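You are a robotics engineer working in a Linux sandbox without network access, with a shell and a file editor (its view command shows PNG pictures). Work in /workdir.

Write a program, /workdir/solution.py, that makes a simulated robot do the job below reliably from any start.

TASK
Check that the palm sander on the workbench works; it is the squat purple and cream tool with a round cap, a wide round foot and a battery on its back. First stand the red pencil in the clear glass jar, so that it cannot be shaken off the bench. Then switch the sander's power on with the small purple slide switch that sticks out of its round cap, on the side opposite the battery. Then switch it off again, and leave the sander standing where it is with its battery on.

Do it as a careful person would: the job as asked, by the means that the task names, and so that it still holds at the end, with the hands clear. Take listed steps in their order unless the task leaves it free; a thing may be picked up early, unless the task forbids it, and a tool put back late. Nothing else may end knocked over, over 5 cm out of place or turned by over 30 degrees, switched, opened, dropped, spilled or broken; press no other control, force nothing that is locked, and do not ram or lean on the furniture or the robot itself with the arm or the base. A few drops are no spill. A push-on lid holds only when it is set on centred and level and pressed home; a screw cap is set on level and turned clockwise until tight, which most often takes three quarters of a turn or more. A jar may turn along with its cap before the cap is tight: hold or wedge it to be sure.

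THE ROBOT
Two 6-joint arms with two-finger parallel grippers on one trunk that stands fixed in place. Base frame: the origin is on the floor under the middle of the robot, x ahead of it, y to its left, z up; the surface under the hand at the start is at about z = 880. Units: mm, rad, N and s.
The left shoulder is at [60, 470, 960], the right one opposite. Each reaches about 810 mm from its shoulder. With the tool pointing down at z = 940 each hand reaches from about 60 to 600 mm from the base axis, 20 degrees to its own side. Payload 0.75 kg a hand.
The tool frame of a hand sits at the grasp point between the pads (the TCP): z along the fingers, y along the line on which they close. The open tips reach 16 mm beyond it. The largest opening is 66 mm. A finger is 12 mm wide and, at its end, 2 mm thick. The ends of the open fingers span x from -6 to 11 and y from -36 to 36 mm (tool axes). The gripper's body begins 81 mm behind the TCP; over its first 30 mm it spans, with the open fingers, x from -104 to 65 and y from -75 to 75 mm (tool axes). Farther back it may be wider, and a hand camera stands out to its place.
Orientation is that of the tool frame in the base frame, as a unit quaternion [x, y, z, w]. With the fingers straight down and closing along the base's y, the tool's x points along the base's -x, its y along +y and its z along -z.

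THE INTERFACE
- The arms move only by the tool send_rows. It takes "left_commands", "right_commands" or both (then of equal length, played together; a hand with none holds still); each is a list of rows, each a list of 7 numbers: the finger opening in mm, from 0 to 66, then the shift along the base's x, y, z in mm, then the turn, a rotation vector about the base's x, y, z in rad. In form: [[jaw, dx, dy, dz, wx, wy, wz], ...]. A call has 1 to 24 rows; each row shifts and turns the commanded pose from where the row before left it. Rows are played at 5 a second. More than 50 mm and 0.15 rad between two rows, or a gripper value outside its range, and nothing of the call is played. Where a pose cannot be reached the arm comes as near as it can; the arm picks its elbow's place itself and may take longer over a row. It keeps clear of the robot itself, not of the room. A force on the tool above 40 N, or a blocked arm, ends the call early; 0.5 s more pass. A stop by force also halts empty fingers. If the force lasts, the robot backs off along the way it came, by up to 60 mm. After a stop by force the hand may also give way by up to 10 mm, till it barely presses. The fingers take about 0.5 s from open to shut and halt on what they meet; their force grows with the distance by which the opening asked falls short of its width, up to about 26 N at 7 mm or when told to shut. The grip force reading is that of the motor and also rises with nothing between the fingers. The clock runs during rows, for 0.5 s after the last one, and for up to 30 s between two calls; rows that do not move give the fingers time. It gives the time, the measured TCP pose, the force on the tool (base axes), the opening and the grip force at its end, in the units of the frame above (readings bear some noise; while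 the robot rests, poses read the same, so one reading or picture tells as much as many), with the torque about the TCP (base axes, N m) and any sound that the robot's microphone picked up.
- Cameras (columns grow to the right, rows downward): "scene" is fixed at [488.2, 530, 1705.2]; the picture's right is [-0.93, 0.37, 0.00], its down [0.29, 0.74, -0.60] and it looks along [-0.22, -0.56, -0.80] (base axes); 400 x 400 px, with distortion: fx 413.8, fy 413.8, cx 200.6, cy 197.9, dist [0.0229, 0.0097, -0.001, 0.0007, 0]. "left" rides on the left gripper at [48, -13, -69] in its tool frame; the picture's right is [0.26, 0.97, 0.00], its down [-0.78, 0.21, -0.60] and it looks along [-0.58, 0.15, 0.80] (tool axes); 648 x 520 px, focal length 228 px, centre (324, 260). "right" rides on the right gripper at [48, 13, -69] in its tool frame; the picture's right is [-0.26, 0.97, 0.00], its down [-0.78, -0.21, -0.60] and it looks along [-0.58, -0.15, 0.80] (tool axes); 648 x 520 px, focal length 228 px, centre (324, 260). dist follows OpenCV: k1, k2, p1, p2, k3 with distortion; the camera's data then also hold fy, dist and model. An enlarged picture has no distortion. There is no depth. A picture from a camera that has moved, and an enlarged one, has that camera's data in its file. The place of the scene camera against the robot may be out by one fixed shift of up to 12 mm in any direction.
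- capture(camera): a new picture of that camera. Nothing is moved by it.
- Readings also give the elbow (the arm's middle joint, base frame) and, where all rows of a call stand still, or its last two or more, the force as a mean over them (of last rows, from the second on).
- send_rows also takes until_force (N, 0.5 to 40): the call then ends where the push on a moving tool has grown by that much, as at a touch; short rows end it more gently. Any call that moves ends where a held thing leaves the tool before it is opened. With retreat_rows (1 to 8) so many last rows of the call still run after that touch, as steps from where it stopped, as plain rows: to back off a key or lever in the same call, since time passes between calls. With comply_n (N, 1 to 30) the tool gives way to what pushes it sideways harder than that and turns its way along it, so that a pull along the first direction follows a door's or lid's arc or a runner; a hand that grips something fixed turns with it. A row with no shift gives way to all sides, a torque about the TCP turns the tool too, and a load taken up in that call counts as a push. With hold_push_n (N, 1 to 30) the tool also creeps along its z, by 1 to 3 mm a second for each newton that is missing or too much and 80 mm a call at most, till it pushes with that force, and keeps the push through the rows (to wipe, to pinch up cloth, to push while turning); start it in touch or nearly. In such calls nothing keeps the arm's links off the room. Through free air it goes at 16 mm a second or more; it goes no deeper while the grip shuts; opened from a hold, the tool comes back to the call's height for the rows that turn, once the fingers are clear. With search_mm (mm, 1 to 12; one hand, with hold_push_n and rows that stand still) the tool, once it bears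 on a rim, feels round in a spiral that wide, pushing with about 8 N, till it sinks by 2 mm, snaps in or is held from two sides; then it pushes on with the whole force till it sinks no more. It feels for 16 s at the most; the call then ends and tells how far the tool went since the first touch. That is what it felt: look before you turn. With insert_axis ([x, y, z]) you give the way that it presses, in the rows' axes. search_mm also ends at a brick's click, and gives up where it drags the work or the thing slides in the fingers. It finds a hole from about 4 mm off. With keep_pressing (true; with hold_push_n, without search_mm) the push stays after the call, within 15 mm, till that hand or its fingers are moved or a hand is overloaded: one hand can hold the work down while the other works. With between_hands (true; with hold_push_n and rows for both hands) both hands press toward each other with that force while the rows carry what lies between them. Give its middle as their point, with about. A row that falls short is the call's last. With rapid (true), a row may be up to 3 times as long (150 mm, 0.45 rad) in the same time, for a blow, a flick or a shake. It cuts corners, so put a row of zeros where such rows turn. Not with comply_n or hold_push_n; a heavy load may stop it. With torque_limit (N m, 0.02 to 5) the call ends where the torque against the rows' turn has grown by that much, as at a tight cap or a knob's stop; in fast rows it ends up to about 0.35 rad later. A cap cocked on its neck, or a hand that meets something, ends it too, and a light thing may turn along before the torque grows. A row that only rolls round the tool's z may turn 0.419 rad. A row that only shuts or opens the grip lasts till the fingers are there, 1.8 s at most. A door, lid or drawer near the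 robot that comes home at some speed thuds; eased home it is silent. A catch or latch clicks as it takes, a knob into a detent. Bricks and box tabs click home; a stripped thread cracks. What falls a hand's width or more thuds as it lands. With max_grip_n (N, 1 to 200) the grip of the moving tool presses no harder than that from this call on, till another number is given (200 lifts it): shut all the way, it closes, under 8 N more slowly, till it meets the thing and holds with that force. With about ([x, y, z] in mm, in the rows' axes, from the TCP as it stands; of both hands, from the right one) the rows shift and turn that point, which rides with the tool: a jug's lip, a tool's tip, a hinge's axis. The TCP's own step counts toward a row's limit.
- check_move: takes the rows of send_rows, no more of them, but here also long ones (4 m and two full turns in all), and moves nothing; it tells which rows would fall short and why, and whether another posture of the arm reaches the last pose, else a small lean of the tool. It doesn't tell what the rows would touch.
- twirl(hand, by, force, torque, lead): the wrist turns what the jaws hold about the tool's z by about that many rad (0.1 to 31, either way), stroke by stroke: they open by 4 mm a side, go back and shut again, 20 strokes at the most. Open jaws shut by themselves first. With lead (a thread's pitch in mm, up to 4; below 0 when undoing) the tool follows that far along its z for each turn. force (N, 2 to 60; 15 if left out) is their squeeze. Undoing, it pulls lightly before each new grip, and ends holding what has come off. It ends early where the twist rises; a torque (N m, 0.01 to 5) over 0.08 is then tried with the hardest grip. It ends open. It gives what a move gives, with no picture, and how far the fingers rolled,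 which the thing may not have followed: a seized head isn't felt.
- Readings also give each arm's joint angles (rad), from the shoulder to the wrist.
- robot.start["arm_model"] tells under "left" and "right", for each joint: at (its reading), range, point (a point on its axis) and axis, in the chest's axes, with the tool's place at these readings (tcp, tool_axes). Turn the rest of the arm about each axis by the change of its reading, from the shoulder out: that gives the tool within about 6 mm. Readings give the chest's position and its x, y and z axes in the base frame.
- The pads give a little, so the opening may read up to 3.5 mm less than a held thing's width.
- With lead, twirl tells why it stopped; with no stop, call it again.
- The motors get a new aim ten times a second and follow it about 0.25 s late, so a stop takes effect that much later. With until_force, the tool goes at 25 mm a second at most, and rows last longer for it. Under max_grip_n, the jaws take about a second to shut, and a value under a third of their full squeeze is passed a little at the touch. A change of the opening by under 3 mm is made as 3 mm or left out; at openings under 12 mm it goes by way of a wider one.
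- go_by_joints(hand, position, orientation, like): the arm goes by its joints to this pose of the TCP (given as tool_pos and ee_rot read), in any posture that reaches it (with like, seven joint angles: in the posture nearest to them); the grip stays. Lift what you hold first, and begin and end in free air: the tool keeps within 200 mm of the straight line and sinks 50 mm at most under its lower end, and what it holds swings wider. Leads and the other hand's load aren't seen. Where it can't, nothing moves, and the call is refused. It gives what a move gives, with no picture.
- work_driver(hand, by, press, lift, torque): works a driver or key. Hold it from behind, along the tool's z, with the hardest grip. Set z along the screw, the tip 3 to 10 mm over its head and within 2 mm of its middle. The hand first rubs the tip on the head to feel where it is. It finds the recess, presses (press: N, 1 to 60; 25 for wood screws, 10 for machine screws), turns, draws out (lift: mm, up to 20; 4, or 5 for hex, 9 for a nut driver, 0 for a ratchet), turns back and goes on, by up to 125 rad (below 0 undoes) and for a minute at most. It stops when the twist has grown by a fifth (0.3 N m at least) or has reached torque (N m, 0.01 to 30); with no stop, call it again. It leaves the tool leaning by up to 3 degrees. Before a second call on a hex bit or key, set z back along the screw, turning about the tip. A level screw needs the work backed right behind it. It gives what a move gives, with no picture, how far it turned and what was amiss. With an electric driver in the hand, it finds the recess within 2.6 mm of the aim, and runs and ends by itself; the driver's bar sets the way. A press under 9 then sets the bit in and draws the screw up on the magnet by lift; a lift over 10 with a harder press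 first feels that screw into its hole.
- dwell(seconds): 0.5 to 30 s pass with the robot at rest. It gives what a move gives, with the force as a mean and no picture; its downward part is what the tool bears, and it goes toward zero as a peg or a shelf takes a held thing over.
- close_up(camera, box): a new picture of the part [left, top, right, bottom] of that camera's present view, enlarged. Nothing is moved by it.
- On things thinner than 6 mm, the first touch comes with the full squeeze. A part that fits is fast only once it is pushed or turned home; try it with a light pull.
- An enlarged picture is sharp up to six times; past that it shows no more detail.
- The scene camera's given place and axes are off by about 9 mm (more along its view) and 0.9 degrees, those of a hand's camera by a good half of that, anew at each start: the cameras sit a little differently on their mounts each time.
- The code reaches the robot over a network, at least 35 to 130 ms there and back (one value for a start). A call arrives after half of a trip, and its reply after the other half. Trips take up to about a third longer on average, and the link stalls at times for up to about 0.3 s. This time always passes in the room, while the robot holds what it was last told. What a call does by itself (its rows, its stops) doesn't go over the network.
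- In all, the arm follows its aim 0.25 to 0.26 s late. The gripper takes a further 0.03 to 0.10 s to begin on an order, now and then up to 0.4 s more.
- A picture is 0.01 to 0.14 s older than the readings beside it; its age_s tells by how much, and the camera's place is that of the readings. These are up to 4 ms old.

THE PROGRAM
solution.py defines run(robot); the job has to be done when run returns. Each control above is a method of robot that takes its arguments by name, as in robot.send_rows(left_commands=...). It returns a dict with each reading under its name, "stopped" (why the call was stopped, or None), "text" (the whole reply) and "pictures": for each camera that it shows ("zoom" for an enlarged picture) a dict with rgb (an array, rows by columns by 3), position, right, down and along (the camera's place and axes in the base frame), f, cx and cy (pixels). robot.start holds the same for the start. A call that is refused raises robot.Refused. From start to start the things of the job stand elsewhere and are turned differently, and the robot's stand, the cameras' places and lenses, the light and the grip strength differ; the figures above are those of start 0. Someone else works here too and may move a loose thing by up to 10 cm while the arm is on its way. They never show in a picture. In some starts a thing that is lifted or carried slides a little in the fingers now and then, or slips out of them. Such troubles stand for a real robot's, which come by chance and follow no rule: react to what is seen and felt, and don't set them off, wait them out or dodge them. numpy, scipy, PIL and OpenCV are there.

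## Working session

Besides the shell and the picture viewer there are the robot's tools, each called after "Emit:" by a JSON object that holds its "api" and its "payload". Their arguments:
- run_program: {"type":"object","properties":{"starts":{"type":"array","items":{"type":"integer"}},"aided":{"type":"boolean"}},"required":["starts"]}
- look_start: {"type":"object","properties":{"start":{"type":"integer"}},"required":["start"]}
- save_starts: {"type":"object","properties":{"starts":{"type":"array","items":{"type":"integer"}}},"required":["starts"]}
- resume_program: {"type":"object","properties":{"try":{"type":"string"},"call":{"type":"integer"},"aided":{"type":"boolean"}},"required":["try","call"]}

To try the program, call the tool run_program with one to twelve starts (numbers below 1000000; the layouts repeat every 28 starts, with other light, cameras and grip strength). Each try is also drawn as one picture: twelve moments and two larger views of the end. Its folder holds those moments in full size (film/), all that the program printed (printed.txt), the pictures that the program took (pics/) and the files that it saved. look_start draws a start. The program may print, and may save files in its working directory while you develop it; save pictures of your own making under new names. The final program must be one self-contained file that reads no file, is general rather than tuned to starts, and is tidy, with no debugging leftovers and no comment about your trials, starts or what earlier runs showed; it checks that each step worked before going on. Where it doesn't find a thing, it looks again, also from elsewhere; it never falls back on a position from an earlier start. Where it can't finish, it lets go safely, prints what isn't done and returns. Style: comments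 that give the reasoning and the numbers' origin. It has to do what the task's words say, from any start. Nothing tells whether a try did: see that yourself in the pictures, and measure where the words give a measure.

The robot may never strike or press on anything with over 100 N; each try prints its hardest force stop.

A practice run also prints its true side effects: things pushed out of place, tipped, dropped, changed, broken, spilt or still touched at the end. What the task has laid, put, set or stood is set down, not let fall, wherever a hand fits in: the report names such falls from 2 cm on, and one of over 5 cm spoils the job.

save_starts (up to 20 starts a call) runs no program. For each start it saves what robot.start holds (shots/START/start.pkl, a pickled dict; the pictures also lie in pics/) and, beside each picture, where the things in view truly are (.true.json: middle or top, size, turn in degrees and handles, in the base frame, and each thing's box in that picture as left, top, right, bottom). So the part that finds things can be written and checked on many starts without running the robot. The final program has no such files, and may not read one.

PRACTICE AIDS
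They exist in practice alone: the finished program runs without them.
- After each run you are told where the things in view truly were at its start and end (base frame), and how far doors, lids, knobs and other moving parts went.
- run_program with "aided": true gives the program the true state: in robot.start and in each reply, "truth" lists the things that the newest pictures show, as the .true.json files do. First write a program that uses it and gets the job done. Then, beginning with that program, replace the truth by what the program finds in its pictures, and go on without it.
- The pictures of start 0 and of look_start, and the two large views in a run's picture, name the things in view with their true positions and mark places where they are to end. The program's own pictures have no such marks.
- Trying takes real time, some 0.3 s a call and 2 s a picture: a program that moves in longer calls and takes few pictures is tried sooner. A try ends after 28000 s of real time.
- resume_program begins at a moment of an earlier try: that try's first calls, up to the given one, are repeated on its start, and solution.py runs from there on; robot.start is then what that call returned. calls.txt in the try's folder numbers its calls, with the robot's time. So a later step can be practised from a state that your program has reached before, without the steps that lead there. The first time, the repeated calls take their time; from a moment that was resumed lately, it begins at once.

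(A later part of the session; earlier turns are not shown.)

```bash
cd /workdir/dev; cat m1_geom.py m2_arm.py
```

```text
import itertools

import cv2
import numpy as np
from scipy.ndimage import map_coordinates
from scipy.optimize import least_squares
from scipy.spatial.transform import Rotation

UP = np.array([0.0, 0.0, 1.0])
BENCH = 880.0  # height of the bench top, from the robot's description


class Trouble(Exception):
    """A step could not be done, or could not be seen to have worked."""


# ---------------------------------------------------------------- geometry


def unit(v):
    v = np.asarray(v, float)
    return v / np.linalg.norm(v, axis=-1, keepdims=True)


def rot(vector):
    return Rotation.from_rotvec(np.array(vector, float)).as_matrix()


def rotvec(matrix):
    return Rotation.from_matrix(matrix).as_rotvec()


def heading(angle):
    return np.array([np.cos(angle), np.sin(angle), 0.0])


def bearing(v):
    return float(np.arctan2(v[1], v[0]))


def wrap(angle):
    return (angle + np.pi) % (2 * np.pi) - np.pi


class Pose:
    """A rigid placing: calling it maps points from its own frame outward."""

    def __init__(self, p=(0, 0, 0), R=np.eye(3)):
        self.p, self.R = np.array(p, float), np.array(R, float)

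    def __call__(self, points):
        return np.asarray(points, float) @ self.R.T + self.p

    def __matmul__(self, other):
        return Pose(self(other.p), self.R @ other.R)

    def inverse(self):
        return Pose(-self.R.T @ self.p, self.R.T)

    def shifted(self, by):
        return Pose(self.p + by, self.R)

    def toward(self, other, share):
        turn = rotvec(other.R @ self.R.T)
        return Pose(self.p + share * (other.p - self.p), rot(share * turn) @ self.R)

    def gap(self, other):
        """Distance (mm) and angle (rad) to another pose."""
        return np.linalg.norm(other.p - self.p), np.linalg.norm(rotvec(other.R @ self.R.T))


def turn_about(point, vector):
    return Pose(point - rot(vector) @ point, rot(vector))


def hand_facing(forward, lean):
    """Tool axes with the hand camera looking along `forward` (a level direction)
    and the fingers leaning `lean` rad from straight down toward it."""
    z = np.sin(lean) * forward - np.cos(lean) * UP
    y = np.cross(UP, forward)
    return np.column_stack([np.cross(y, z), y, z])


def rings(profile, count=72):
    """Points on the solid of revolution with these (radius, height) corners."""
    a = np.linspace(0, 2 * np.pi, count, endpoint=False)
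    return np.concatenate([np.column_stack([r * np.cos(a), r * np.sin(a), np.full(count, z)])
                           for r, z in profile])


def corners(low, high):
    return np.array([[x, y, z] for x in (low[0], high[0]) for y in (low[1], high[1])
                     for z in (low[2], high[2])], float)


# ---------------------------------------------------------------- pictures


class View:
    """A picture with its pinhole camera; lens distortion is taken out first."""

    def __init__(self, picture):
        self.f = np.array([picture["f"], picture.get("fy", picture["f"])], float)
        self.c = np.array([picture["cx"], picture["cy"]], float)
        self.rgb = np.ascontiguousarray(picture["rgb"])
        if np.any(picture.get("dist", 0)):
            K = np.array([[self.f[0], 0, self.c[0]], [0, self.f[1], self.c[1]], [0, 0, 1]])
            self.rgb = cv2.undistort(self.rgb, K, np.array(picture["dist"], float))
        self.size = np.array(self.rgb.shape[1::-1])
        axes = np.column_stack([picture["right"], picture["down"], picture["along"]])
        self.pose = Pose(picture["position"], Rotation.from_matrix(axes).as_matrix())
        # Logarithms make colour a difference between channels, whatever the light;
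        # adding 6 keeps the grain of near-black pixels from counting as colour.
        smooth = cv2.GaussianBlur(self.rgb.astype(np.float32), (0, 0), 0.8)
        r, g, b = np.moveaxis(np.log(smooth + 6), -1, 0)
        self.shade = g
        self.red = np.minimum(r - g, r - b) - np.maximum(g - b, 0)  # pencil 1, floor 0.3
        self.purple = (r + b) / 2 - g - np.abs(r - b) / 4           # sander 0.2, wood 0
        self.hidden = np.zeros(g.shape, np.uint8)                   # by the hand's own fingers

    def depth(self, points):
        return (np.asarray(points, float) - self.pose.p) @ self.pose.R[:, 2]

    def pixel(self, points):
        local = (np.asarray(points, float) - self.pose.p) @ self.pose.R
        return local[..., :2] / np.maximum(local[..., 2:], 1.0) * self.f + self.c

    def ray(self, pixels):
        xy = (np.asarray(pixels, float) - self.c) / self.f
        return unit(np.concatenate([xy, np.ones(xy.shape[:-1] + (1,))], -1) @ self.pose.R.T)

    def at_height(self, pixels, z):
        ray = self.ray(pixels)
        return self.pose.p + ray * (z - self.pose.p[2]) / np.minimum(ray[..., 2:], -1e-3)

    def grain(self, point):
        """The size of a pixel at this point, in mm."""
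        return self.depth(point) / self.f[0]

    def shows(self, pixels, margin=0):
        within = np.all((pixels >= margin) & (pixels <= self.size - 1 - margin), axis=-1)
        return within & (sample(self.hidden, pixels, order=0) == 0)

    def on_plane(self, image, plane, reach):
        """The image redrawn on a pose's xy plane from -reach to reach, one pixel a mm,
        rows along x; 0 where the camera sees nothing."""
        steps = np.arange(-reach, reach + 1)
        points = plane(np.stack(np.meshgrid(steps, steps, 0, indexing="ij"), -1)[:, :, 0])
        pixels = self.pixel(points).astype(np.float32)
        return cv2.remap(image, pixels, None, cv2.INTER_LINEAR) * self.shows(pixels)

    def filled(self, points):
        """Mask of the convex hull of these points."""
        mask = np.zeros(self.rgb.shape[:2], np.uint8)
        hull = cv2.convexHull(np.clip(self.pixel(points), -3000, 3000).astype(np.float32))
        return cv2.fillConvexPoly(mask, np.round(hull * 16).astype(np.int32), 1, shift=4) > 0


def sample(image, pixels, order=1):
    return map_coordinates(image, [pixels[..., 1], pixels[..., 0]], order=order, mode="nearest")


# ---------------------------------------------------------------- the arms


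# Balls that enclose a gripper (tool frame): fingers, rail, camera, side housing, motor.
HAND_BALLS = np.array([[3, 0, 0, 25], [0, 0, -40, 45], [0, 45, -87, 35], [0, -45, -87, 35],
                       [54, 0, -77, 30], [-80, 0, -110, 40], [0, 0, -130, 40], [0, 0, -180, 40]])


def between(balls, others):
    """The least gap between two sets of balls."""
    apart = np.linalg.norm(balls[:, None, :3] - others[:, :3], axis=2)
    return np.min(apart - balls[:, 3:] - others[:, 3])


class Chain:
    """Forward and inverse kinematics from robot.start["arm_model"]."""

    WEIGHT = np.array([1, 1, 1, 200, 200, 200.0])  # 1 rad counts as the hand's length

    def __init__(self, start, side):
        model = start["arm_model"][side]
        chest = Pose(start["chest position"], np.array(start["chest axes"], float).T)
        self.used = [i for i, axis in enumerate(model["axis"]) if np.any(axis)]
        self.at = np.array(model["at"])[self.used]
        self.low, self.high = np.array(model["range"])[self.used].T
        self.points = chest(np.array(model["point"])[self.used])
        self.axes = unit(np.array(model["axis"])[self.used] @ chest.R.T)
        tool_axes = Rotation.from_matrix(np.array(model["tool_axes"]).T).as_matrix()
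        self.tool = chest @ Pose(model["tcp"], tool_axes)
        self.shoulder, elbow, wrist = self.points[[1, 2, 4]]
        self.sign = np.sign(self.shoulder[1])  # mirrors y for the right arm
        self.span = np.linalg.norm(elbow - self.shoulder) + np.linalg.norm(wrist - elbow)
        self.hand_length = np.linalg.norm(self.tool.p - wrist)

    def forward(self, q):
        """The tool's pose, and a point and an axis for each joint."""
        link, points, axes = Pose(), [], []
        turns = rot(self.axes * (q - self.at)[:, None])
        for point, axis, turn in zip(self.points, self.axes, turns):
            points.append(link(point))
            axes.append(link.R @ axis)
            link = link @ Pose(point - turn @ point, turn)
        return link @ self.tool, np.array(points), np.array(axes)

    def inverse(self, goal, q, rounds=30):
        """Damped least squares from q: the joint angles and the miss in mm."""
        for _ in range(rounds):
            tool, points, axes = self.forward(q)
            miss = np.r_[goal.p - tool.p, rotvec(goal.R @ tool.R.T)] * self.WEIGHT
            if np.linalg.norm(miss) < 0.02:
                break
            J = np.vstack([np.cross(axes, tool.p - points).T, axes.T]) * self.WEIGHT[:, None]
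            step = np.linalg.solve(J.T @ J + 16 * np.eye(6), J.T @ miss)
            q = np.clip(q + step * min(1, 0.5 / np.abs(step).max()), self.low, self.high)
        return q, np.linalg.norm(miss)

    def path(self, start, end):
        """Postures along an even turn of all joints, inside a row's 50 mm and 0.15 rad."""
        poses = [self.forward(q)[0] for q in np.linspace(start, end, 13)]
        steps = np.array([a.gap(b) for a, b in zip(poses, poses[1:])]) / [35, 0.12]
        count = int(max(12 * steps.max(), np.abs(end - start).max() / 0.12)) + 2
        return np.linspace(start, end, count)[1:]

    def balls(self, q):
        """Balls (x, y, z, radius) that enclose the arm, the two fingers' first."""
        tool, joints, _ = self.forward(q)
        links = np.concatenate([np.linspace(joints[4], joints[2], 6),
                                np.linspace(joints[2], joints[1], 5)])
        return np.r_[np.c_[tool(HAND_BALLS[:, :3]), HAND_BALLS[:, 3]],
                     np.c_[links, np.full(len(links), 55)]]

    def ease(self, q):
        """How far (rad) a posture is from a joint's stop, a straight elbow or a
        straight wrist; near the last two a small step needs a large joint turn."""
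        return min(np.min(q - self.low), np.min(self.high - q), q[2] - 0.3, q[4] - 0.25)

    def posture(self, goal):
        """Joint angles for a pose with elbow up and wrist bent down, or None."""
        wrist = goal([0, 0, -self.hand_length])
        if np.linalg.norm(wrist - self.shoulder) > self.span:
            return None
        q = np.array([self.at[0], 0.0, 1.3, 0.0, 1.3, 0.0])
        tool, points, axes = self.forward(q)
        swing = bearing(wrist - points[1]) - bearing(points[4] - points[1])
        q[0] += wrap(swing) * axes[0][2]
        tool, points, axes = self.forward(q)
        rolled = tool.R.T @ rot(np.cross(goal.R[:, 2], tool.R[:, 2])) @ goal.R
        q[5] = bearing(rolled[:, 0]) * (axes[5] @ tool.R[:, 2])
        for roll in (q[5], -q[5]):
            found, miss = self.inverse(goal, np.clip(np.r_[q[:5], roll], self.low, self.high))
            if miss < 0.5 and self.ease(found) > 0.12 and abs(found[3]) < 2.2:
                return found
        return None

    def follow(self, poses):
        """Postures that lead from each of these poses on to the next, or None."""
        postures = [self.posture(poses[0])]
        for pose in poses[1:]:
            if postures[-1] is not None:
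                q, miss = self.inverse(pose, postures[-1])
                postures.append(q if miss < 0.5 and self.ease(q) > 0.12 else None)
        return None if postures[-1] is None else postures


class Arm:
    """One arm. Rows are steps of the commanded pose, which no reply tells; so it is
    tracked here, and taken afresh from the readings after each move through free air."""

    # How far each joint trails its command before it slips (rad): half the play that its
    # friction leaves on a reversal, taken a little low so that it never overshoots.
    DRAG = np.array([0.003, 0.013, 0.008, 0.002, 0.004, 0.002])

    def __init__(self, robot, side):
        self.robot, self.side = robot, side
        self.chain = Chain(robot.start, side)
        self.read(robot.start)
        self.command = self.pose
        self.jaw = 66.0
        self.eye = View(robot.start["pictures"][side])  # the camera, in the tool frame
        self.eye.pose = self.pose.inverse() @ self.eye.pose
        self.mount = Pose()  # mends the camera's given place
        # At rest the hand is ahead of its own shoulder, 300 mm over the bench.
        x, y, _ = self.chain.shoulder
        self.rest = Pose([x + 220, 0.9 * y, BENCH + 300], hand_facing(heading(0), 0))

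    def read(self, reply):
        self.reply = reply
        side = self.side
        self.pose = Pose(reply[side + "_tool_pos"],
                         Rotation.from_quat(reply[side + "_ee_rot"]).as_matrix())
        # The pose is read more finely than the joint angles are.
        joints = np.array(reply[side + "_joint angles"])[self.chain.used]
        self.q = self.chain.inverse(self.pose, joints)[0]
        self.opening = reply[side + "_opening"]

    def play(self, poses, jaw=None, **options):
        """Send one row for each commanded pose. True if nothing stopped it."""
        self.jaw = self.jaw if jaw is None else float(np.clip(jaw, 0, 66))
        for first in range(0, len(poses), 24):  # the most that a call takes
            rows = []
            for pose in poses[first:first + 24]:
                step = np.r_[pose.p - self.command.p, rotvec(pose.R @ self.command.R.T)]
                rows.append([self.jaw] + step.tolist())
                self.command = pose
            self.read(self.robot.send_rows(**{self.side + "_commands": rows}, **options))
            if self.reply["stopped"]:
                note('STOPPED', self.reply['time_s'], self.pose.p, self.reply["stopped"][:70])  # DEV
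                self.command = self.pose  # as the robot sets it after a stop
                return False
        return True

    def grip(self, jaw, rows=3, **options):
        return self.play([self.command] * rows, jaw, **options)

    def press(self, force, rows, step=(0, 0, 0), jaw=None, **options):
        """Bear down with about that force, shifting by `step` in each row."""
        before = self.pose
        poses = [self.command.shifted((i + 1) * np.array(step)) for i in range(rows)]
        done = self.play(poses, jaw, hold_push_n=force, insert_axis=(-UP).tolist(), **options)
        if done:  # The robot has moved its own command down at least as far as the tool sank.
            self.command = self.command.shifted(UP * (self.pose.p[2] - before.p[2]))
        return done

    def go(self, goal, stride=30.0, turn=0.1, jaw=None, **options):
        """Go straight until the *reading* is at the goal: each joint's command leads
        by its drag, the way it has to turn. `stride` is the mm per row (0.2 s)."""
        chain, start = self.chain, self.command
        distance, angle = self.pose.gap(goal)
        target = before = self.q
        for share in np.linspace(0, 1, int(max(distance / 40, angle / 0.2)) + 2)[1:]:
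            before = target
            target, miss = chain.inverse(self.pose.toward(goal, share), target)
        if miss > 3:
            raise Trouble("the %s hand cannot reach where it has to go" % self.side)
        lag = np.clip(chain.inverse(start, self.q)[0] - self.q, -self.DRAG / 2, self.DRAG / 2)
        moving = np.abs(target - before) > 0.0007
        lead = np.where(moving, np.sign(target - before) * self.DRAG, lag)
        end = chain.forward(target + lead)[0]
        distance, angle = start.gap(end)
        count = int(max(distance / stride, angle / turn)) + 1
        poses = [start.toward(end, (i + 1) / count) for i in range(count)]
        if not self.play(poses + [end], jaw, **options):
            return False
        self.command = chain.forward(np.where(moving, self.q, target) + lead)[0]
        return True

    def swing(self, target):
        """Turn all joints evenly to a posture; no wrist can flip on such a way."""
        start = self.chain.inverse(self.command, self.q)[0]
        end = target + np.sign(target - self.q) * self.DRAG
        return self.play([self.chain.forward(q)[0] for q in self.chain.path(start, end)])

    def settle(self, goal, within=0.8, **options):
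        """Go to the goal and mend what the soft joints leave over. False if something is
        in the way: each further go would press on it harder, so the last two are taken back."""
        for number in range(5):
            before = self.pose
            if not self.go(goal, **options):
                return False
            distance, angle = self.pose.gap(goal)
            note('      settle', self.side, self.pose.p - goal.p, np.degrees(angle))  # DEV
            if distance < within and angle < 0.01 + within / 200:
                break
            if number and distance > 12 and self.pose.gap(before)[0] < 0.2 * distance:
                note('BLOCKED')  # DEV
                return self.go(self.pose.shifted(2 * (self.pose.p - goal.p))) and distance < 20
        return True

    def look(self, target, span):
        """An enlarged picture of about `span` mm round a place, or of as much of that
        as the hand's camera sees. Its camera is placed truly against the fingers."""
        eye, local = self.eye, self.pose.inverse()(target)
        size = eye.size * np.clip(span / eye.grain(local) / eye.size[0], 0.2, 1)  # sharp to 6 times
        corner = np.clip(eye.pixel(local) - size / 2, 0, eye.size - size)
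        box = [int(v) for v in np.r_[corner, corner + size]]
        reply = self.robot.close_up(camera=self.side, box=box)
        view = View(reply["pictures"]["zoom"])
        view.pose = self.pose @ self.mount @ self.pose.inverse() @ view.pose
        for side in (1, -1):
            view.hidden |= view.filled(self.pose(finger_points(self.opening, side, FINGER[:, 0])))
        margin = 2 * int(1.5 / view.grain(self.pose(TIP))) + 1
        view.hidden = cv2.dilate(view.hidden, np.ones((margin, margin)))
        LOG.append(dict(side=self.side, pic=reply["pictures"]["zoom"], reply=self.reply, truth=reply.get('truth'), p=view.pose.p, R=view.pose.R, hidden=np.packbits(view.hidden), tag=DEBUG.pop('tag', '')))  # DEV
        note('  look', len(LOG) - 1, LOG[-1]['tag'], self.side, 't', self.reply['time_s'], self.pose.p, 'open', self.opening)  # DEV
        return view

    def find_fingers(self):
        """The camera sits up to 12 mm off its given place, more than the switch stands
        out. So see where the fingers are in its pictures, at two openings."""
        sights = []
        for jaw in (50, 25):  # both leave the tips apart and well inside the picture
            self.grip(jaw)
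            DEBUG['tag'] = 'calib'  # DEV
            view = self.look(self.pose(TIP), 115)
            view.pose, view.hidden[:] = self.pose.inverse() @ view.pose, 0
            sights.append((view, self.opening))
        fingers = fit_fingers(sights)
        note('  fingers', DEBUG['fingers'])  # DEV
        if fingers is not None:
            self.mount = fingers.inverse() @ self.mount
        return fingers is not None
```

```bash
cd /workdir/dev; cat m3_see.py; cat mock.py
```

```text
# ---------------------------------------------------------------- shapes
# Sizes in mm. They belong to the things themselves, wherever those stand, and are
# taken from their outlines in close pictures.

PENCIL_LENGTH, PENCIL_RADIUS = 172.0, 4.0
PAINT_LENGTH = 134.0  # the red part; point and eraser take about the same from each end
JAR_RADIUS, JAR_HEIGHT, JAR_FLOOR = 36.0, 108.0, 7.0
RIM_RADIUS = 30.5  # to the middle of the glass at the mouth

TIP = np.array([3.0, 0.0, 16.0])  # between the ends of the fingers, in the tool frame
# Sections of a finger: tool z, from x, to x, and from y, to y beyond half the opening.
FINGER = np.array([[16, -2, 8, 0, 1.6], [-20, -14.5, 15.1, 3.3, 17.7],
                   [-48, -25, 26, 6, 25], [-74, -18, 20, 8, 27]])

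# The sander's frame: origin under the middle of the foot, x toward the switch, z up.
# Its convex parts, each with whether it is purple (else cream).
CAP = rings([(35.8, 105.9), (41.8, 115), (42.3, 122), (40.4, 130), (36.6, 134.6),
             (20, 139.7), (0, 142)])
BATTERY = np.concatenate([corners((-61, -35.2, 38), (-88, 35.2, 148)),
                          corners((-97, -35.2, 38), (-88, 35.2, 144.5)),
                          corners((-100.4, -35.2, 38), (-88, 35.2, 136)),
                          corners((-52, -28, 44), (-88, 28, 128))])
SANDER = [(rings([(61.5, 1.6), (61.5, 9), (59.2, 14.1), (35.6, 45.8), (36.1, 47.3)]), True),
          (rings([(9.6, 38), (9.6, 65)], 24)[:, [0, 2, 1]] + 33 * UP, True),  # dust port
          (rings([(36.1, 47.3), (34.1, 63.5)]), False),
          (rings([(34.1, 63.5), (35.5, 105.9)]), False),
          (corners((-52, -28, 44), (-28, 28, 124)), False),                   # battery's seat
          (CAP, True), (BATTERY, True)]
# The switch is 16 mm wide, spans z = 114 to 128 and stands out to x = 49.
SWITCH_Y = {False: -4.4, True: 4.6}  # its middle when off and when on


def finger_points(opening, side, depths):
    """The four corners of a finger's section at each of these tool z."""
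    x0, x1, y0, y1 = (np.interp(-np.asarray(depths), -FINGER[:, 0], c) for c in FINGER.T[1:])
    return np.concatenate([np.column_stack([x, side * (opening / 2 + y), depths])
                           for x in (x0, x1) for y in (y0, y1)])


# ---------------------------------------------------------------- fitting outlines


def paint(view, pose, parts):
    """Which part shows in each pixel (0 for none, else its place in the list that is
    returned too, counted from 1). Parts are drawn from the farthest to the nearest."""
    far = [-np.linalg.norm(pose(points.mean(0)) - view.pose.p) for points, _ in parts]
    parts = [parts[i] for i in np.argsort(far)]
    labels = np.zeros(view.shade.shape, np.uint8)
    for label, (points, _) in enumerate(parts, 1):
        labels[view.filled(pose(points))] = label
    return labels, parts


def square_to(directions):
    return unit(directions)[..., ::-1] * [1, -1]


def outline(view, pose, parts):
    """Model points on the visible borders of the marked parts, with the picture
    direction that leads out of the marked colour there."""
    labels, parts = paint(view, pose, parts)
    marks = np.array([False] + [marked for _, marked in parts])
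    found, normals = [], []
    for label, (points, marked) in enumerate(parts, 1):
        pixels = view.pixel(pose(points))
        hull = cv2.convexHull(pixels.astype(np.float32), returnPoints=False)[:, 0]
        hull = np.r_[hull, hull[0]]
        sides = np.diff(pixels[hull], axis=0)
        run = np.r_[0, np.cumsum(np.linalg.norm(sides, axis=1))]
        stops = np.linspace(0, run[-1], int(np.clip(run[-1] / 4, 20, 400)), endpoint=False)
        dense = np.column_stack([np.interp(stops, run, c) for c in points[hull].T])
        at = view.pixel(pose(dense))
        normal = square_to(sides[np.searchsorted(run, stops, "right") - 1])
        inner, outer = (sample(labels, at + d * normal, order=0) for d in (-3, 3))
        keep = view.shows(at, 6) & (inner == label) & (outer < label) & (marks[outer] != marked)
        found.append(dense[keep])
        normals.append(normal[keep] * (1 if marked else -1))
    return np.concatenate(found), np.concatenate(normals)


def strongest(steps, signal, weight, reach, least):
    """For each row the step at which the signal peaks, near ones preferred; nan where
    it stays under `least`. A parabola through the neighbours places it finely."""
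    merit = signal * weight * np.exp(-0.5 * (steps / reach) ** 2)
    rows, best = np.arange(len(signal)), np.clip(merit.argmax(1), 1, len(steps) - 2)
    a, b, c = (signal[rows, best + k] for k in (-1, 0, 1))
    fine = np.clip(0.5 * (a - c) / np.minimum(a - 2 * b + c, -1e-6), -1, 1)
    return np.where(merit.max(1) > least, steps[best] + fine * (steps[1] - steps[0]), np.nan)


def trace_edges(view, mark, pose, points, normals, reach):
    """How far (pixels) along each normal the marked, darker colour really ends."""
    steps = np.arange(-reach - 4, reach + 4.1, 0.5)
    line = view.pixel(pose(points))[:, None] + steps[:, None] * normals[:, None]
    light, marked = sample(np.exp(view.shade), line), sample(mark, line)
    rise, leaves = light[:, 9:-7] - light[:, 7:-9], marked[:, :-16] * (1 - marked[:, 16:])
    return view, points, normals, strongest(steps[8:-8], rise, leaves, reach, 4)  # above the grain


def fit_pose(trace, start, doubt, reaches):
    """Move a pose until a model's outline lies on what the pictures show.

    trace(pose, reach) gives for each picture: its view, model points on the outline,
    their normals in the picture, and how far along these the outline is seen.
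    doubt is how far the start may be out in shift (mm) and turn (rad).
    Returns the pose and the share of the outline that the pictures confirm."""
    def placed(x):
        return Pose(start.p + x[:3], rot(x[3:]) @ start.R)

    def misses(x):
        pose = placed(x)
        return np.concatenate([np.sum((view.pixel(pose(points)) - pixels) * normals, axis=1)
                               for view, points, pixels, normals in seen])

    x = np.zeros(6)
    for reach in reaches:
        seen, total = [], 0
        for view, points, normals, offsets in trace(placed(x), reach):
            pixels = view.pixel(placed(x)(points)) + offsets[:, None] * normals
            ok, total = np.isfinite(offsets), total + len(points)
            seen.append((view, points[ok], pixels[ok], normals[ok]))
        scale = max(reach / 5, 0.5)
        x = least_squares(lambda x: np.r_[misses(x), scale * x / doubt], x, loss="cauchy",
                          f_scale=scale, x_scale=[1, 1, 1, 0.01, 0.01, 0.01], max_nfev=15).x
    # A model that is mostly out of view is not confirmed by the little that shows.
    return placed(x), np.sum(np.abs(misses(x)) < 1.3) / max(total, 60)


def ramp(values, low, high):
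    return np.clip((values - low) / (high - low), 0, 1)


def summits(score, least, count):
    """Places of the highest local maxima."""
    places = np.argwhere((score == cv2.dilate(score, np.ones((15, 15)))) & (score > least))
    return places[np.argsort(-score[tuple(places.T)])][:count]


def upright(thing):
    """Within 10 degrees, which is the camera's error and some room for the fit's own."""
    return thing.R[2, 2] > np.cos(np.radians(10))


def levelling(view, thing):
    """A camera is read up to 6 degrees wrong. This is the move that mends that, by
    turning it until a thing stands upright and lifting it until that is on the bench."""
    mend = turn_about(view.pose.p, np.cross(thing.R[:, 2], UP))
    return mend.shifted((BENCH - mend(thing.p)[2]) * UP)


# ---------------------------------------------------------------- the fingers


def fit_fingers(sights):
    """Where the fingers truly lie in the tool frame that the camera's data assume, or
    None. sights: (view in the tool frame, opening); the fingers must stand out dark."""
    def trace(pose, reach):
        for view, opening in sights:
            parts = [(finger_points(opening, side, [16, -20]) - TIP, True) for side in (1, -1)]
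            points, normals = outline(view, pose, parts)
            near = points[:, 2] > -26  # the straight, tapered ends
            bench = np.percentile(view.shade, 75)
            dark = 1 - ramp(view.shade, bench - 0.45, bench - 0.25)
            yield trace_edges(view, dark, pose, points[near], normals[near], reach)

    doubt = np.array([5, 5, 5, 0.005, 0.005, 0.005])  # of a hand camera's mount
    reaches = np.array([12, 8, 5, 2.5, 1, 0.5]) / sights[0][0].grain(TIP)
    pose, share = fit_pose(trace, Pose(TIP), doubt, reaches)
    DEBUG['fingers'] = (round(share, 2), pose.p - TIP, np.degrees(rotvec(pose.R)))  # DEV
    return pose @ Pose(-TIP) if share > 0.8 else None  # against bare bench all of it shows


# ---------------------------------------------------------------- the sander


def fit_sander(view, start, reaches=(20, 14, 10, 6, 4, 3)):
    """The sander's pose near `start`, or None if the picture does not bear it out."""
    purple = ramp(view.purple, 0.0, 0.06)

    def trace(pose, reach):
        yield trace_edges(view, purple, pose, *outline(view, pose, SANDER), reach)

    pose, share = fit_pose(trace, start, np.array([20, 20, 10, 0.05, 0.05, 0.1]), reaches)
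    DEBUG['share'] = round(share, 2)  # DEV
    on_bench = abs(pose.p[2] - BENCH) < 45  # 6 degrees of camera error at 430 mm
    return pose if share > 0.5 and on_bench and upright(pose) else None


def find_sander(view, centre):
    """Try each purple patch as large as the cap for it, with the battery on every side
    in turn. Other purple tools do not have this outline."""
    purple = ramp(view.purple, 0.0, 0.06)
    flat = view.on_plane(purple, Pose(centre + 122 * UP), 330)
    radius = 3 * np.hypot(*np.mgrid[-18:19, -18:19])  # the cap's is 42 mm; steps of 3 will do
    core, band = radius < 38, (radius > 46) & (radius < 54)
    caps = cv2.filter2D(flat[::3, ::3], -1, core / core.sum() - 0.6 * band / band.sum())
    guesses = []
    for place in summits(caps, 0.3, 6):
        for angle in np.radians(np.arange(0, 360, 15)):
            pose = Pose(centre + np.r_[3 * place - 330, 0], rot(angle * UP))
            labels, parts = paint(view, pose, SANDER)
            marked = np.array([False] + [marked for _, marked in parts])[labels]
            inside = marked & (view.hidden == 0)
            around = (cv2.dilate(labels, np.ones((15, 15))) > 0) & ~marked & (view.hidden == 0)
            if inside.any() and around.any():
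                guesses.append((purple[inside].mean() - purple[around].mean(), pose))
    guesses.sort(key=lambda guess: -guess[0])
    DEBUG['guess'] = [round(float(g[0]), 2) for g in guesses[:1] + [g for g in guesses if np.linalg.norm(g[1].p - guesses[0][1].p) > 50][:1]]  # DEV
    fits = (fit_sander(view, pose) for contrast, pose in guesses[:3] if contrast > 0.4)
    return next((pose for pose in fits if pose is not None), None)


def lamp_lit(view, sander):
    """Whether the power lamp in the middle of the cap is alight: a white spot in a halo
    of about 55 mm^2 that is greener than the cap. Only the cap's crown counts, as the
    battery shows green too."""
    if not view.shows(view.pixel(sander(rings([(5, 141)])))).all():
        raise Trouble("the sander's lamp is out of sight")
    crown = view.purple[view.filled(sander(rings([(16, 140)])))]
    halo = np.sum(crown < np.median(crown) - 0.2) * view.grain(sander(140 * UP)) ** 2
    DEBUG['glow'] = halo  # DEV
    return halo > 15


# ---------------------------------------------------------------- the jar


def fit_rim(view, start, contrast):
    """The pose of the jar's rim near `start`, and the share of it that shows as a line
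    darker than its sides by at least `contrast` (as a logarithm)."""
    ring, grain = rings([(RIM_RADIUS, 0)], 90), view.grain(start.p)
    side = int(2 * max(2.5 / grain, 2))  # half pixels from the line to clear of it

    def trace(pose, reach):
        pixels = view.pixel(pose(ring))
        normals = square_to(np.roll(pixels, -1, 0) - np.roll(pixels, 1, 0))
        keep = view.shows(pixels)
        steps = np.arange(-int(2 * reach) - side, int(2 * reach) + side + 1) / 2
        shade = sample(view.shade, pixels[keep, None] + steps[:, None] * normals[keep, None])
        dark = np.minimum(shade[:, :-2 * side], shade[:, 2 * side:]) - shade[:, side:-side]
        offsets = strongest(steps[side:-side], dark, 1, reach, contrast)
        yield view, ring[keep], normals[keep], offsets

    reaches = np.maximum(np.array([5, 3.5, 2.5, 2]) / grain, 2)
    return fit_pose(trace, start, np.array([15, 15, 15, 0.04, 0.04, 0.01]), reaches)


def dark_rings(view, centre, reach, least, nods=(0,)):
    """Poses of thin dark rings that would be the rim of a jar within `reach` of a bench
    point, the darkest first. Of clear glass only the rim shows well.
    In a slanting view its size hangs on the camera's tilt, so several `nods` are tried."""
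    mouth = centre + JAR_HEIGHT * UP
    width = 2 * int(max(3 / view.grain(mouth), 2)) + 1
    darkness = cv2.morphologyEx(view.shade, cv2.MORPH_BLACKHAT, np.ones((width, width)))
    lines = ramp(darkness, 0.08, 0.4)  # from the wood's grain up to a clear rim
    off = np.abs(np.hypot(*np.mgrid[-44:45, -44:45]) - RIM_RADIUS)
    ring, beside = off < 2, (off > 7) & (off < 12)
    level_axis = heading(bearing(mouth - view.pose.p) + np.pi / 2)
    found = []
    for nod in nods:
        plane = turn_about(view.pose.p, nod * level_axis) @ Pose(mouth)
        flat = cv2.dilate(view.on_plane(lines, plane, reach + 45), np.ones((3, 3)))
        score = cv2.filter2D(flat, -1, ring / ring.sum() - beside / beside.sum())
        found += [(score[tuple(place)], plane @ Pose(np.r_[place - reach - 45, 0]))
                  for place in summits(score, least, 3)]
    DEBUG['rings'] = sorted([round(float(g[0]), 2) for g in found])[::-1][:4]  # DEV
    return [pose for _, pose in sorted(found, key=lambda guess: -guess[0])[:4]]


def find_jar(view, guesses, contrast):
    """The pose of the middle of the jar's underside under the first of these rings that
    is a level rim, or None."""
    for start in guesses:
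        rim, share = fit_rim(view, start, contrast)
        DEBUG.setdefault('jar', []).append((round(float(share), 2), round(start.gap(rim)[0]), round(np.degrees(np.arccos(rim.R[2, 2])))))  # DEV
        near = start.gap(rim)[0] < 0.12 * view.depth(start.p)  # a fit that runs off is no rim
        if share > 0.5 and near and upright(rim):
            return rim @ Pose(-JAR_HEIGHT * UP)
    return None


# ---------------------------------------------------------------- the pencil


def densest_strip(pixels, width):
    """Which of these pixels lie in the straight strip of that width that holds the most."""
    most, chosen = 0, None
    for angle in np.radians(np.arange(180)):
        aside = pixels @ heading(angle)[:2]
        edges = np.sort(aside)
        counts = np.searchsorted(edges, edges + width) - np.arange(len(edges))
        if counts.max() > most:
            most, edge = counts.max(), edges[counts.argmax()]
            chosen = (aside >= edge) & (aside < edge + width)
    return chosen


def red_streaks(view, broadest=np.inf):
    """Straight red streaks in the picture, largest first, each as its two end pixels, its
    width, and whether each end is clear of other red. Pieces in one line are joined, as
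    glints and the jar's rim cut it; what is over `broadest` pixels wide is a thing behind."""
    _, labels, stats, _ = cv2.connectedComponentsWithStats((view.red > 0.5).astype(np.uint8))
    large = np.flatnonzero(stats[1:, cv2.CC_STAT_AREA] >= 12) + 1
    pixels = np.argwhere(np.isin(labels, large))[:, ::-1]
    owner = labels[pixels[:, 1], pixels[:, 0]]
    streaks = []
    for label in large[np.argsort(-stats[large, cv2.CC_STAT_AREA])][:8]:
        members = owner == label
        if members.sum() < 12:
            continue
        owner[members] = 0
        members[members] = densest_strip(pixels[members], broadest)
        for _ in range(3):
            middle = pixels[members].mean(0)
            _, spread, axes = np.linalg.svd(pixels[members] - middle, full_matrices=False)
            width = spread[1] * np.sqrt(12 / members.sum()) + 1  # of an evenly filled strip
            run, aside = axes @ (pixels - middle).T
            past = np.abs(run - np.clip(run, run[members].min(), run[members].max()))
            # A piece that mostly lies beside the line is some other red thing.
            in_line = np.bincount(owner, np.abs(aside)) < 0.4 * width * np.bincount(owner)
            members = members | (in_line[owner] & (owner > 0) & (past < 6 * width))
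        owner[members] = 0
        if spread[0] > 3 * spread[1]:
            ends = middle + np.outer([run[members].min(), run[members].max()], axes[0])
            beside = np.linalg.norm(pixels[~members] - ends[:, None], axis=2) < 2 * width
            streaks.append((ends, width, beside.sum(1) < 12))
    return streaks


def find_lying_pencil(view, bench, expected=None):
    """The two ends of the pencil on the bench, or None. Its length is known, so it is
    enough that one end of its paint is in plain sight. Where it is `expected`, any part
    of the paint will do, for fingers, sander or a glint may hide the rest."""
    found = []
    for pixels, width, _ in red_streaks(view):
        ends = view.at_height(pixels, BENCH + PENCIL_RADIUS)
        length, along = np.linalg.norm(ends[1] - ends[0]), unit(ends[1] - ends[0])
        # The paint is 134 by 8 mm; blur and the camera's tilt may stretch both.
        shortest = 45 if expected is None else 25
        if not (shortest < length < 165 and 4 < width * view.grain(ends.mean(0)) < 16):
            continue
        beyond = ends + np.outer([-4, 4], along)
        plain = view.shows(view.pixel(beyond)) & ~bench.hides(view.pose.p, beyond)
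        DEBUG['pencil'] = (round(length), plain)  # DEV
        runs = np.array([PAINT_LENGTH / 2, length - PAINT_LENGTH / 2])  # from ends[0] to the middle
        if plain.sum() == 1 or length > 120:
            run = runs[plain].mean() if plain.any() else runs.mean()
        elif expected is not None:
            run = np.clip((expected.mean(0) - ends[0]) @ along, runs[1], runs[0])
        else:
            continue
        found.append(ends[0] + np.outer(run + np.array([-0.5, 0.5]) * PENCIL_LENGTH, along))
    if expected is not None:
        found += [ends[::-1] for ends in found]
        found.sort(key=lambda ends: np.linalg.norm(ends - expected))
    return found[0] if found else None
"""Kinematic stand-in for the robot with vision stubbed by truth: tests logic and planning only."""
import sys, pickle, time, json, numpy as np, traceback
sys.path.insert(0,'/workdir')
import solution as S
from solution import Pose, rot, rotvec, UP, BENCH, unit, heading, bearing, Rotation
exec(open('/workdir/dev/lay.py').read().replace('Bench()','S.Bench()'))
class Refused(Exception): pass
class Mock:
    Refused=Refused
    def __init__(s,lay,seed,pn=0.5,ps=0.3,pd=0.15,pj=0.1,mirror=False,yaw=0):
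        s.rng=np.random.default_rng(seed); s.pn,s.ps,s.pd,s.pj=pn,ps,pd,pj
        s.start=pickle.load(open(f'/workdir/shots/{lay}/start.pkl','rb')); s.B=bench_of(layout(lay))
        if mirror: s.B.jar[1]*=-1; s.B.pencil[:,1]*=-1; s.B.sander=Pose(s.B.sander.p*[1,-1,1],s.B.sander.R.T)
        s.B.sander=Pose(s.B.sander.p,rot(yaw*UP)@s.B.sander.R)
        s.chain={a:S.Chain(s.start,a) for a in('left','right')}
        s.cmd={a:Pose(s.start[a+'_tool_pos'],Rotation.from_quat(s.start[a+'_ee_rot']).as_matrix()) for a in s.chain}
        s.q={a:s.chain[a].inverse(s.cmd[a],np.array(s.start[a+'_joint angles'])[s.chain[a].used])[0] for a in s.chain}
        s.eye={a:s.cmd[a].inverse()@S.View(s.start['pictures'][a]).pose for a in s.chain}
        s.open={'left':66.,'right':66.}; s.t=0; s.held=None; s.ends=s.B.pencil.copy(); s.in_jar=False; s.on=False; s.ever=False
        s.by='left'; s.ev=[]; s.nudged=False; s.worst=99; s.todo=[]; s.pinched=None; s.jarnudge=s.rng.random()<pj
        s.willnudge=s.rng.random()<pn
    def pose(s,a): return s.chain[a].forward(s.q[a])[0]
    def reply(s,text=''):
        r={'time_s':s.t,'stopped':None,'text':text}
        for a in s.chain:
            p=s.pose(a); r[a+'_tool_pos']=p.p; r[a+'_ee_rot']=Rotation.from_matrix(p.R).as_quat(); r[a+'_opening']=s.open[a]
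            j=np.zeros(7); j[s.chain[a].used]=s.q[a]; r[a+'_joint angles']=j
        return r
    def pencil(s): return s.pose(s.by)(s.held.points([0,172])) if s.held else s.ends
    def event(s,e):
        if not s.ev or s.ev[-1][:8]!=e[:8]: s.ev.append(e); S.note('## '+e)
    def free(s,ends): 
        pts=np.linspace(*ends,20); return s.B.distance(pts).min()>6 and pts[:,0].min()>s.B.sander.p[0]-175 and pts[:,0].max()<s.B.sander.p[0]+110
    def fall(s):
        e=s.pencil(); s.held=None; lo=e[np.argmin(e[:,2])]; hi=e[np.argmax(e[:,2])]
        if np.hypot(*(lo-s.B.jar)[:2])<30 and lo[2]<BENCH+200 and abs(unit(hi-lo)[2])>0.7:
            if lo[2]-BENCH-7>20: s.event('fell into jar %d'%(lo[2]-BENCH-7))
            h=heading(s.rng.uniform(0,7)); f=s.B.jar+10*UP-30*h; s.ends=np.array([f,f+172*unit(56*h+98*UP)]); s.in_jar=True; return
        if lo[2]>BENCH+25: s.event('drop %d'%(lo[2]-BENCH))
        sp=min((e.mean(0)[2]-BENCH-4)/5,30)
        for k in range(200):
            m=np.r_[e.mean(0)[:2]+s.rng.normal(0,sp+k,2),BENCH+4]; h=heading(bearing(e[1]-e[0])+s.rng.normal(0,(sp+k)/60)); n=np.array([m-86*h,m+86*h])
            if s.free(n): s.ends=n; return
        s.ends=n
    def send_rows(s,left_commands=None,right_commands=None,hold_push_n=None,**o):
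        a='left' if left_commands else 'right'; rows=left_commands or right_commands; text=''; C=s.chain[a]
        assert 1<=len(rows)<=24
        for r in rows:
            if np.linalg.norm(r[1:4])>50 or np.linalg.norm(r[4:])>0.15 or not 0<=r[0]<=66: s.event('REFUSED %s'%np.round(r,2)); raise Refused('row too long')
        for r in rows:
            s.t+=0.2; s.cmd[a]=Pose(s.cmd[a].p+r[1:4],rot(r[4:])@s.cmd[a].R)
            if hold_push_n and np.linalg.norm(s.pose(a).p-s.B.sander([45,0,120]))>30:
                p=s.pose(a); low=p(S.hand_points(s.open[a]))[:,2].min()-BENCH
                if s.held:
                    e=s.pencil(); lo=e[np.argmin(e[:,2])]; low=min(low,lo[2]-BENCH-(8 if np.hypot(*(lo-s.B.jar)[:2])<33 else 4))
                s.cmd[a]=s.cmd[a].shifted(-UP*np.clip(low,-2,4))
            q0=s.q[a]; qc,miss=C.inverse(s.cmd[a],q0); D=1.1*S.Arm.DRAG; s.q[a]=np.clip(q0,qc-D,qc+D)
            if miss>8: s.event('short %s %d'%(a,miss))
            if np.abs(s.q[a]-q0).max()>0.4: s.event('jump %s %.1f'%(a,np.abs(s.q[a]-q0).max()))
            p=s.pose(a); want=r[0]
            if not s.held: s.by=a
            if a==s.by and np.linalg.norm(p.p-s.B.sander([45,0,120]))>30:
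                if s.held and want>10: s.fall()
                if not s.held and want<6 and s.open[a]>6 and not s.in_jar:
                    L=p.inverse()(s.ends); L=L[np.argsort(-L[:,0])]; w=unit(L[0]-L[1]); d=(L[0]-S.Hold.PINCH)@w
                    if np.linalg.norm(L[0]-d*w-S.Hold.PINCH)<9 and 2<d<170:
                        s.held=S.Hold(d,np.arctan2(w[2],w[0])); s.todo=[]; s.since=0
                        if s.rng.random()<s.ps: s.todo.append((s.rng.integers(10,150),'slip'))
                        if s.rng.random()<s.pd: s.todo.append((s.rng.integers(10,150),'out'))
                if s.held:
                    s.since+=1
                    for k,w in s.todo:
                        if k==s.since and s.held:
                            if w=='out': s.event('slip-out'); s.fall()
                            else:
                                t=s.rng.choice([0.2,0.4,0.85,-0.3],p=[.3,.3,.3,.1]); s.held=S.Hold(min(s.held.length+s.rng.uniform(-5,17),168),s.held.slant+t); s.event('slip %.2f'%t)
                s.open[a]=max(want,6) if s.held else want
                if s.willnudge and not s.held and not s.in_jar and np.linalg.norm(np.linspace(*s.ends,10)-p.p,axis=1).min()<75:
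                    s.willnudge=False
                    for k in range(100):
                        n=s.ends+s.rng.uniform(60,100)*heading(s.rng.uniform(0,7))
                        if s.free(n): s.ends=n; s.event('nudge'); break
                if s.jarnudge and s.held and np.linalg.norm(s.pencil()[0]-s.B.jar)<260:
                    s.jarnudge=False
                    for k in range(100):
                        n=s.B.jar+s.rng.uniform(60,100)*heading(s.rng.uniform(0,7))
                        if s.B.to_sander(n+60*UP)>50 and s.B.astray(n)==0 and np.linalg.norm((np.r_[p(S.HAND),np.linspace(*s.pencil(),9)]-n)[:,:2],axis=1).min()>60: s.B.jar=n; s.event('jar nudge'); break
            else:
                t=s.B.sander.inverse()(p(S.TIP))
                if want>20: s.pinched=None
                elif s.pinched is None and 42<t[0]<52 and abs(t[1])<10: s.pinched=t[1]
                if s.pinched is not None and (t[1]-s.pinched)*(-1 if s.on else 1)>7: s.on=not s.on; s.ever=True; s.pinched=t[1]; text='heard a click'
                s.open[a]=15 if s.pinched is not None else want
            pts=p(S.hand_points(s.open[a])); near=s.B.distance(pts)
            if np.linalg.norm(p.p-s.B.sander([45,0,120]))<45: near=near[:len(S.HAND)]
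            c=near.min()
            if c<0: s.event('HIT %s hand %d'%(a,c))
            if s.in_jar and np.linalg.norm(pts[:,None]-np.linspace(*s.ends,20)[-8:],axis=2).min()<5 and s.t-s.rel>4: s.event('HIT standing pencil')
            if not s.in_jar: s.rel=s.t
            if pts[:,2].min()<BENCH-4: s.event('HIT bench %s %d'%(a,pts[:,2].min()-BENCH))
            if S.between(s.chain['left'].balls(s.q['left']),s.chain['right'].balls(s.q['right']))<-5: s.event('HIT arms')
            if s.B.distance(C.balls(s.q[a])[8:,:3]).min()<40: s.event('HIT link %s'%a)
            if s.held:
                e=np.linspace(*s.pencil(),30); x=e-s.B.jar; rr=np.hypot(x[:,0],x[:,1])
                if s.B.to_sander(e).min()<2: s.event('HIT pencil-sander %s'%p.p.round())
                if np.any((x[:,2]<108)&(rr>31)&(rr<40)): s.event('HIT pencil-jar')
                if e[:,2].min()<BENCH-3: s.event('HIT pencil-bench')
        s.t+=0.6
        return s.reply(text)
    def close_up(s,camera,box):
        k=648/(box[2]-box[0]); c=s.pose(camera)@s.eye[camera]; s.t+=0.3
        assert 0<=box[0]<box[2]<=648 and 0<=box[1]<box[3]<=520, box
        pic=dict(rgb=np.zeros((int((box[3]-box[1])*k),648,3),np.uint8),f=228*k,cx=(324-box[0])*k,cy=(260-box[1])*k,position=c.p,right=c.R[:,0],down=c.R[:,1],along=c.R[:,2])
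        return dict(s.reply(),pictures={'zoom':pic})
def stub(m):
    def vis(v,p): return v.shows(v.pixel(p))&(v.depth(p)>10)
    def sander(v,*a): return m.B.sander if vis(v,m.B.sander(S.CAP)).mean()>0.7 else None
    S.find_sander=sander; S.fit_sander=lambda v,*a: m.B.sander if vis(v,m.B.sander(S.CAP)).mean()>0.2 else None
    S.fit_fingers=lambda s:(S.DEBUG.update(fingers=1),Pose())[1]
    S.lamp_lit=lambda v,s:m.on
    def rings(v,c,reach,least,nods=None):
        r=m.B.jar+108*UP+S.rings([(30,0)],12)
        return [Pose(m.B.jar+108*UP)] if (vis(v,r)&~m.B.hides(v.pose.p,r,0)).mean()>0.7 and np.abs(m.B.jar-c).max()<reach else []
    S.dark_rings=rings; S.find_jar=lambda v,g,c:Pose(m.B.jar) if g else None
    def streaks(v,b=0):
        e=m.pencil(); p=np.linspace(*e,173)[19:154]; ok=vis(v,p)&~m.B.hides(v.pose.p,p,0)
        if m.held and np.linalg.norm(v.pose.p-m.pose(m.by).p)>110:
            b=m.pose(m.by)(S.hand_points(6)); b=b[v.depth(b)<v.depth(p).mean()]
            if len(b): ok&=np.linalg.norm(v.pixel(p)[:,None]-v.pixel(b),axis=2).min(1)*v.grain(p[60])>7
        if ok.sum()<25: return []
        i=np.flatnonzero(ok); px=v.pixel(p[[i[0],i[-1]]])
        return [(px,8/v.grain(p[60]),np.array([True,True]))] if np.linalg.norm(px[1]-px[0])*v.grain(p[60])>24 else []
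    S.red_streaks=streaks
def once(lay,seed,verbose=False,**k):
    m=Mock(lay,seed,**k); stub(m); S.NOTES.clear(); S.LOG.clear(); t=time.time()
    try: S._run(m)
    except Exception: print(traceback.format_exc()[-1200:])
    ok=m.in_jar and m.ever and not m.on
    tr=[n[8:48] for n in S.NOTES if n.startswith('TROUBLE')]
    print('ok ' if ok else 'FAIL',lay,seed,'t %d cpu %d'%(m.t,time.time()-t),m.ev,tr[:7],flush=True)
    if verbose: print('\n'.join(n for n in S.NOTES if 'settle' not in n))
if __name__=='__main__':
    mode=sys.argv[1]
    if mode=='calm':
        for lay in range(int(sys.argv[2]),28,2): once(lay,0,pn=0,ps=0,pd=0,pj=0)
    elif mode=='other':
        for lay in range(int(sys.argv[2]),28,2): once(lay,0,pn=0,ps=0,pd=0,pj=0,mirror=lay%4<2,yaw=0 if lay%4<2 else lay*0.9)
    elif mode=='one': once(int(sys.argv[2]),int(sys.argv[3]),True,**(dict(pn=0,ps=0,pd=0,pj=0) if sys.argv[3]=='0' else {}))
    else:
        for seed in range(int(sys.argv[2]),int(sys.argv[3])): once(seed%28,seed)
```

```bash
cd /workdir; ls runs/023_start151 runs/023_start151/pics; cat runs/023_start151/printed.txt; tail -15 runs/023_start151/calls.txt; cat dev/lay.py; cat dev/lampshow.py
```

```text
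runs/023_start151:
calls.txt
film
film.png
pics
printed.txt
solution.py

runs/023_start151/pics:
000_left.json
000_left.png
000_right.json
000_right.png
000_scene.json
000_scene.png
009_zoom.json
009_zoom.png
010_zoom.json
010_zoom.png
011_zoom.json
011_zoom.png
012_zoom.json
012_zoom.png
016_zoom.json
016_zoom.png
017_zoom.json
017_zoom.png
024_zoom.json
024_zoom.png
027_zoom.json
027_zoom.png
031_zoom.json
031_zoom.png
034_zoom.json
034_zoom.png
039_zoom.json
039_zoom.png
042_zoom.json
042_zoom.png
046_zoom.json
046_zoom.png
049_zoom.json
049_zoom.png
068_zoom.json
068_zoom.png
074_zoom.json
074_zoom.png
077_zoom.json
077_zoom.png
083_zoom.json
083_zoom.png
087_zoom.json
087_zoom.png
092_zoom.json
092_zoom.png
100_zoom.json
100_zoom.png
106_zoom.json
106_zoom.png
Setback: the sander is not found again.
Setback: the sander is not found again.
Setback: the sander is not found again.
Setback: the sander is not found again.
Setback: the sander is not found again.
Setback: the sander is not found again.
Setback: the sander is not found again.
Setback: the sander is not found again.
Setback: the sander is not found again.
Setback: the sander is not found again.
Not done: switch the sander on; switch the sander off (the sander is not found again).
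77 104.8 s send_rows
78 106.6 s send_rows
79 107.8 s send_rows
80 112.5 s send_rows
81 113.5 s send_rows
82 114.5 s send_rows
83 114.5 s close_up
84 117.9 s send_rows
85 118.8 s send_rows
86 119.8 s send_rows
87 120.8 s send_rows
88 120.8 s close_up
89 125.0 s send_rows
90 126.0 s send_rows
91 127.0 s send_rows
import json
def layout(s):
    th={}
    for c in ['scene','left','right']:
        for t in json.load(open(f'/workdir/shots/{s}/pics/000_{c}.true.json'))['things']:
            if t['name']=='four amp hour battery' and t['centre'][2]<950: continue
            th[t['name']]=t
    return th
def bench_of(th):
    B=Bench()
    c=np.array(th['palm sander']['centre'])-[2,0,0]; c[2]=880
    B.sander=Pose(c,rot([0,0,np.radians(th['palm sander']['yaw'])]))
    B.jar=np.r_[th['glass brush jar']['centre'][:2],880.]
    p=th['pencil']; h=heading(np.radians(p['yaw']))*86; B.pencil=np.array([p['centre']-h,p['centre']+h])
    return B
import sys, pickle, re, numpy as np, cv2, glob
sys.path.insert(0,'/workdir')
import solution as S
def view_of(e):
    v=S.View(e['pic']); v.pose=S.Pose(e['p'],e['R']); v.hidden=np.unpackbits(e['hidden'])[:v.shade.size].reshape(v.shade.shape); return v
def lamp_items(run):
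    lines=open(run+'/notes.txt').read().split('\n'); L=pickle.load(open(run+'/log.pkl','rb'))
    for i,l in enumerate(lines):
        if l.startswith('lamp'):
            k=int(lines[i-2].split()[1]); nums=[float(x) for x in re.findall(r'-?\d+\.\d*',lines[i-1])]
            pose=S.Pose(nums[:3],S.rot(np.radians(nums[3:6])))
            on=[t.get('now') for t in (L[k]['truth'] or []) if t['name']=='sander switch']
            yield k,view_of(L[k]),pose,on,l
if __name__=='__main__':
    ims=[]
    for run in sys.argv[1:]:
        for k,v,pose,on,l in list(lamp_items('/workdir/runs/'+run))[:4]:
            c=v.pixel(pose([0,0,141])).astype(int)
            im=cv2.getRectSubPix(v.rgb,(130,130),(float(c[0]),float(c[1])))
            im=cv2.resize(im,(260,260),interpolation=cv2.INTER_CUBIC)
            cv2.putText(im,f"{run[-3:]} {k} {on}",(3,14),0,0.5,(255,255,0),1); ims.append(im)
    while len(ims)%6: ims.append(ims[0]*0)
    cv2.imwrite('/workdir/pics/m.png',np.vstack([np.hstack(ims[k:k+6]) for k in range(0,len(ims),6)])[...,::-1])
```

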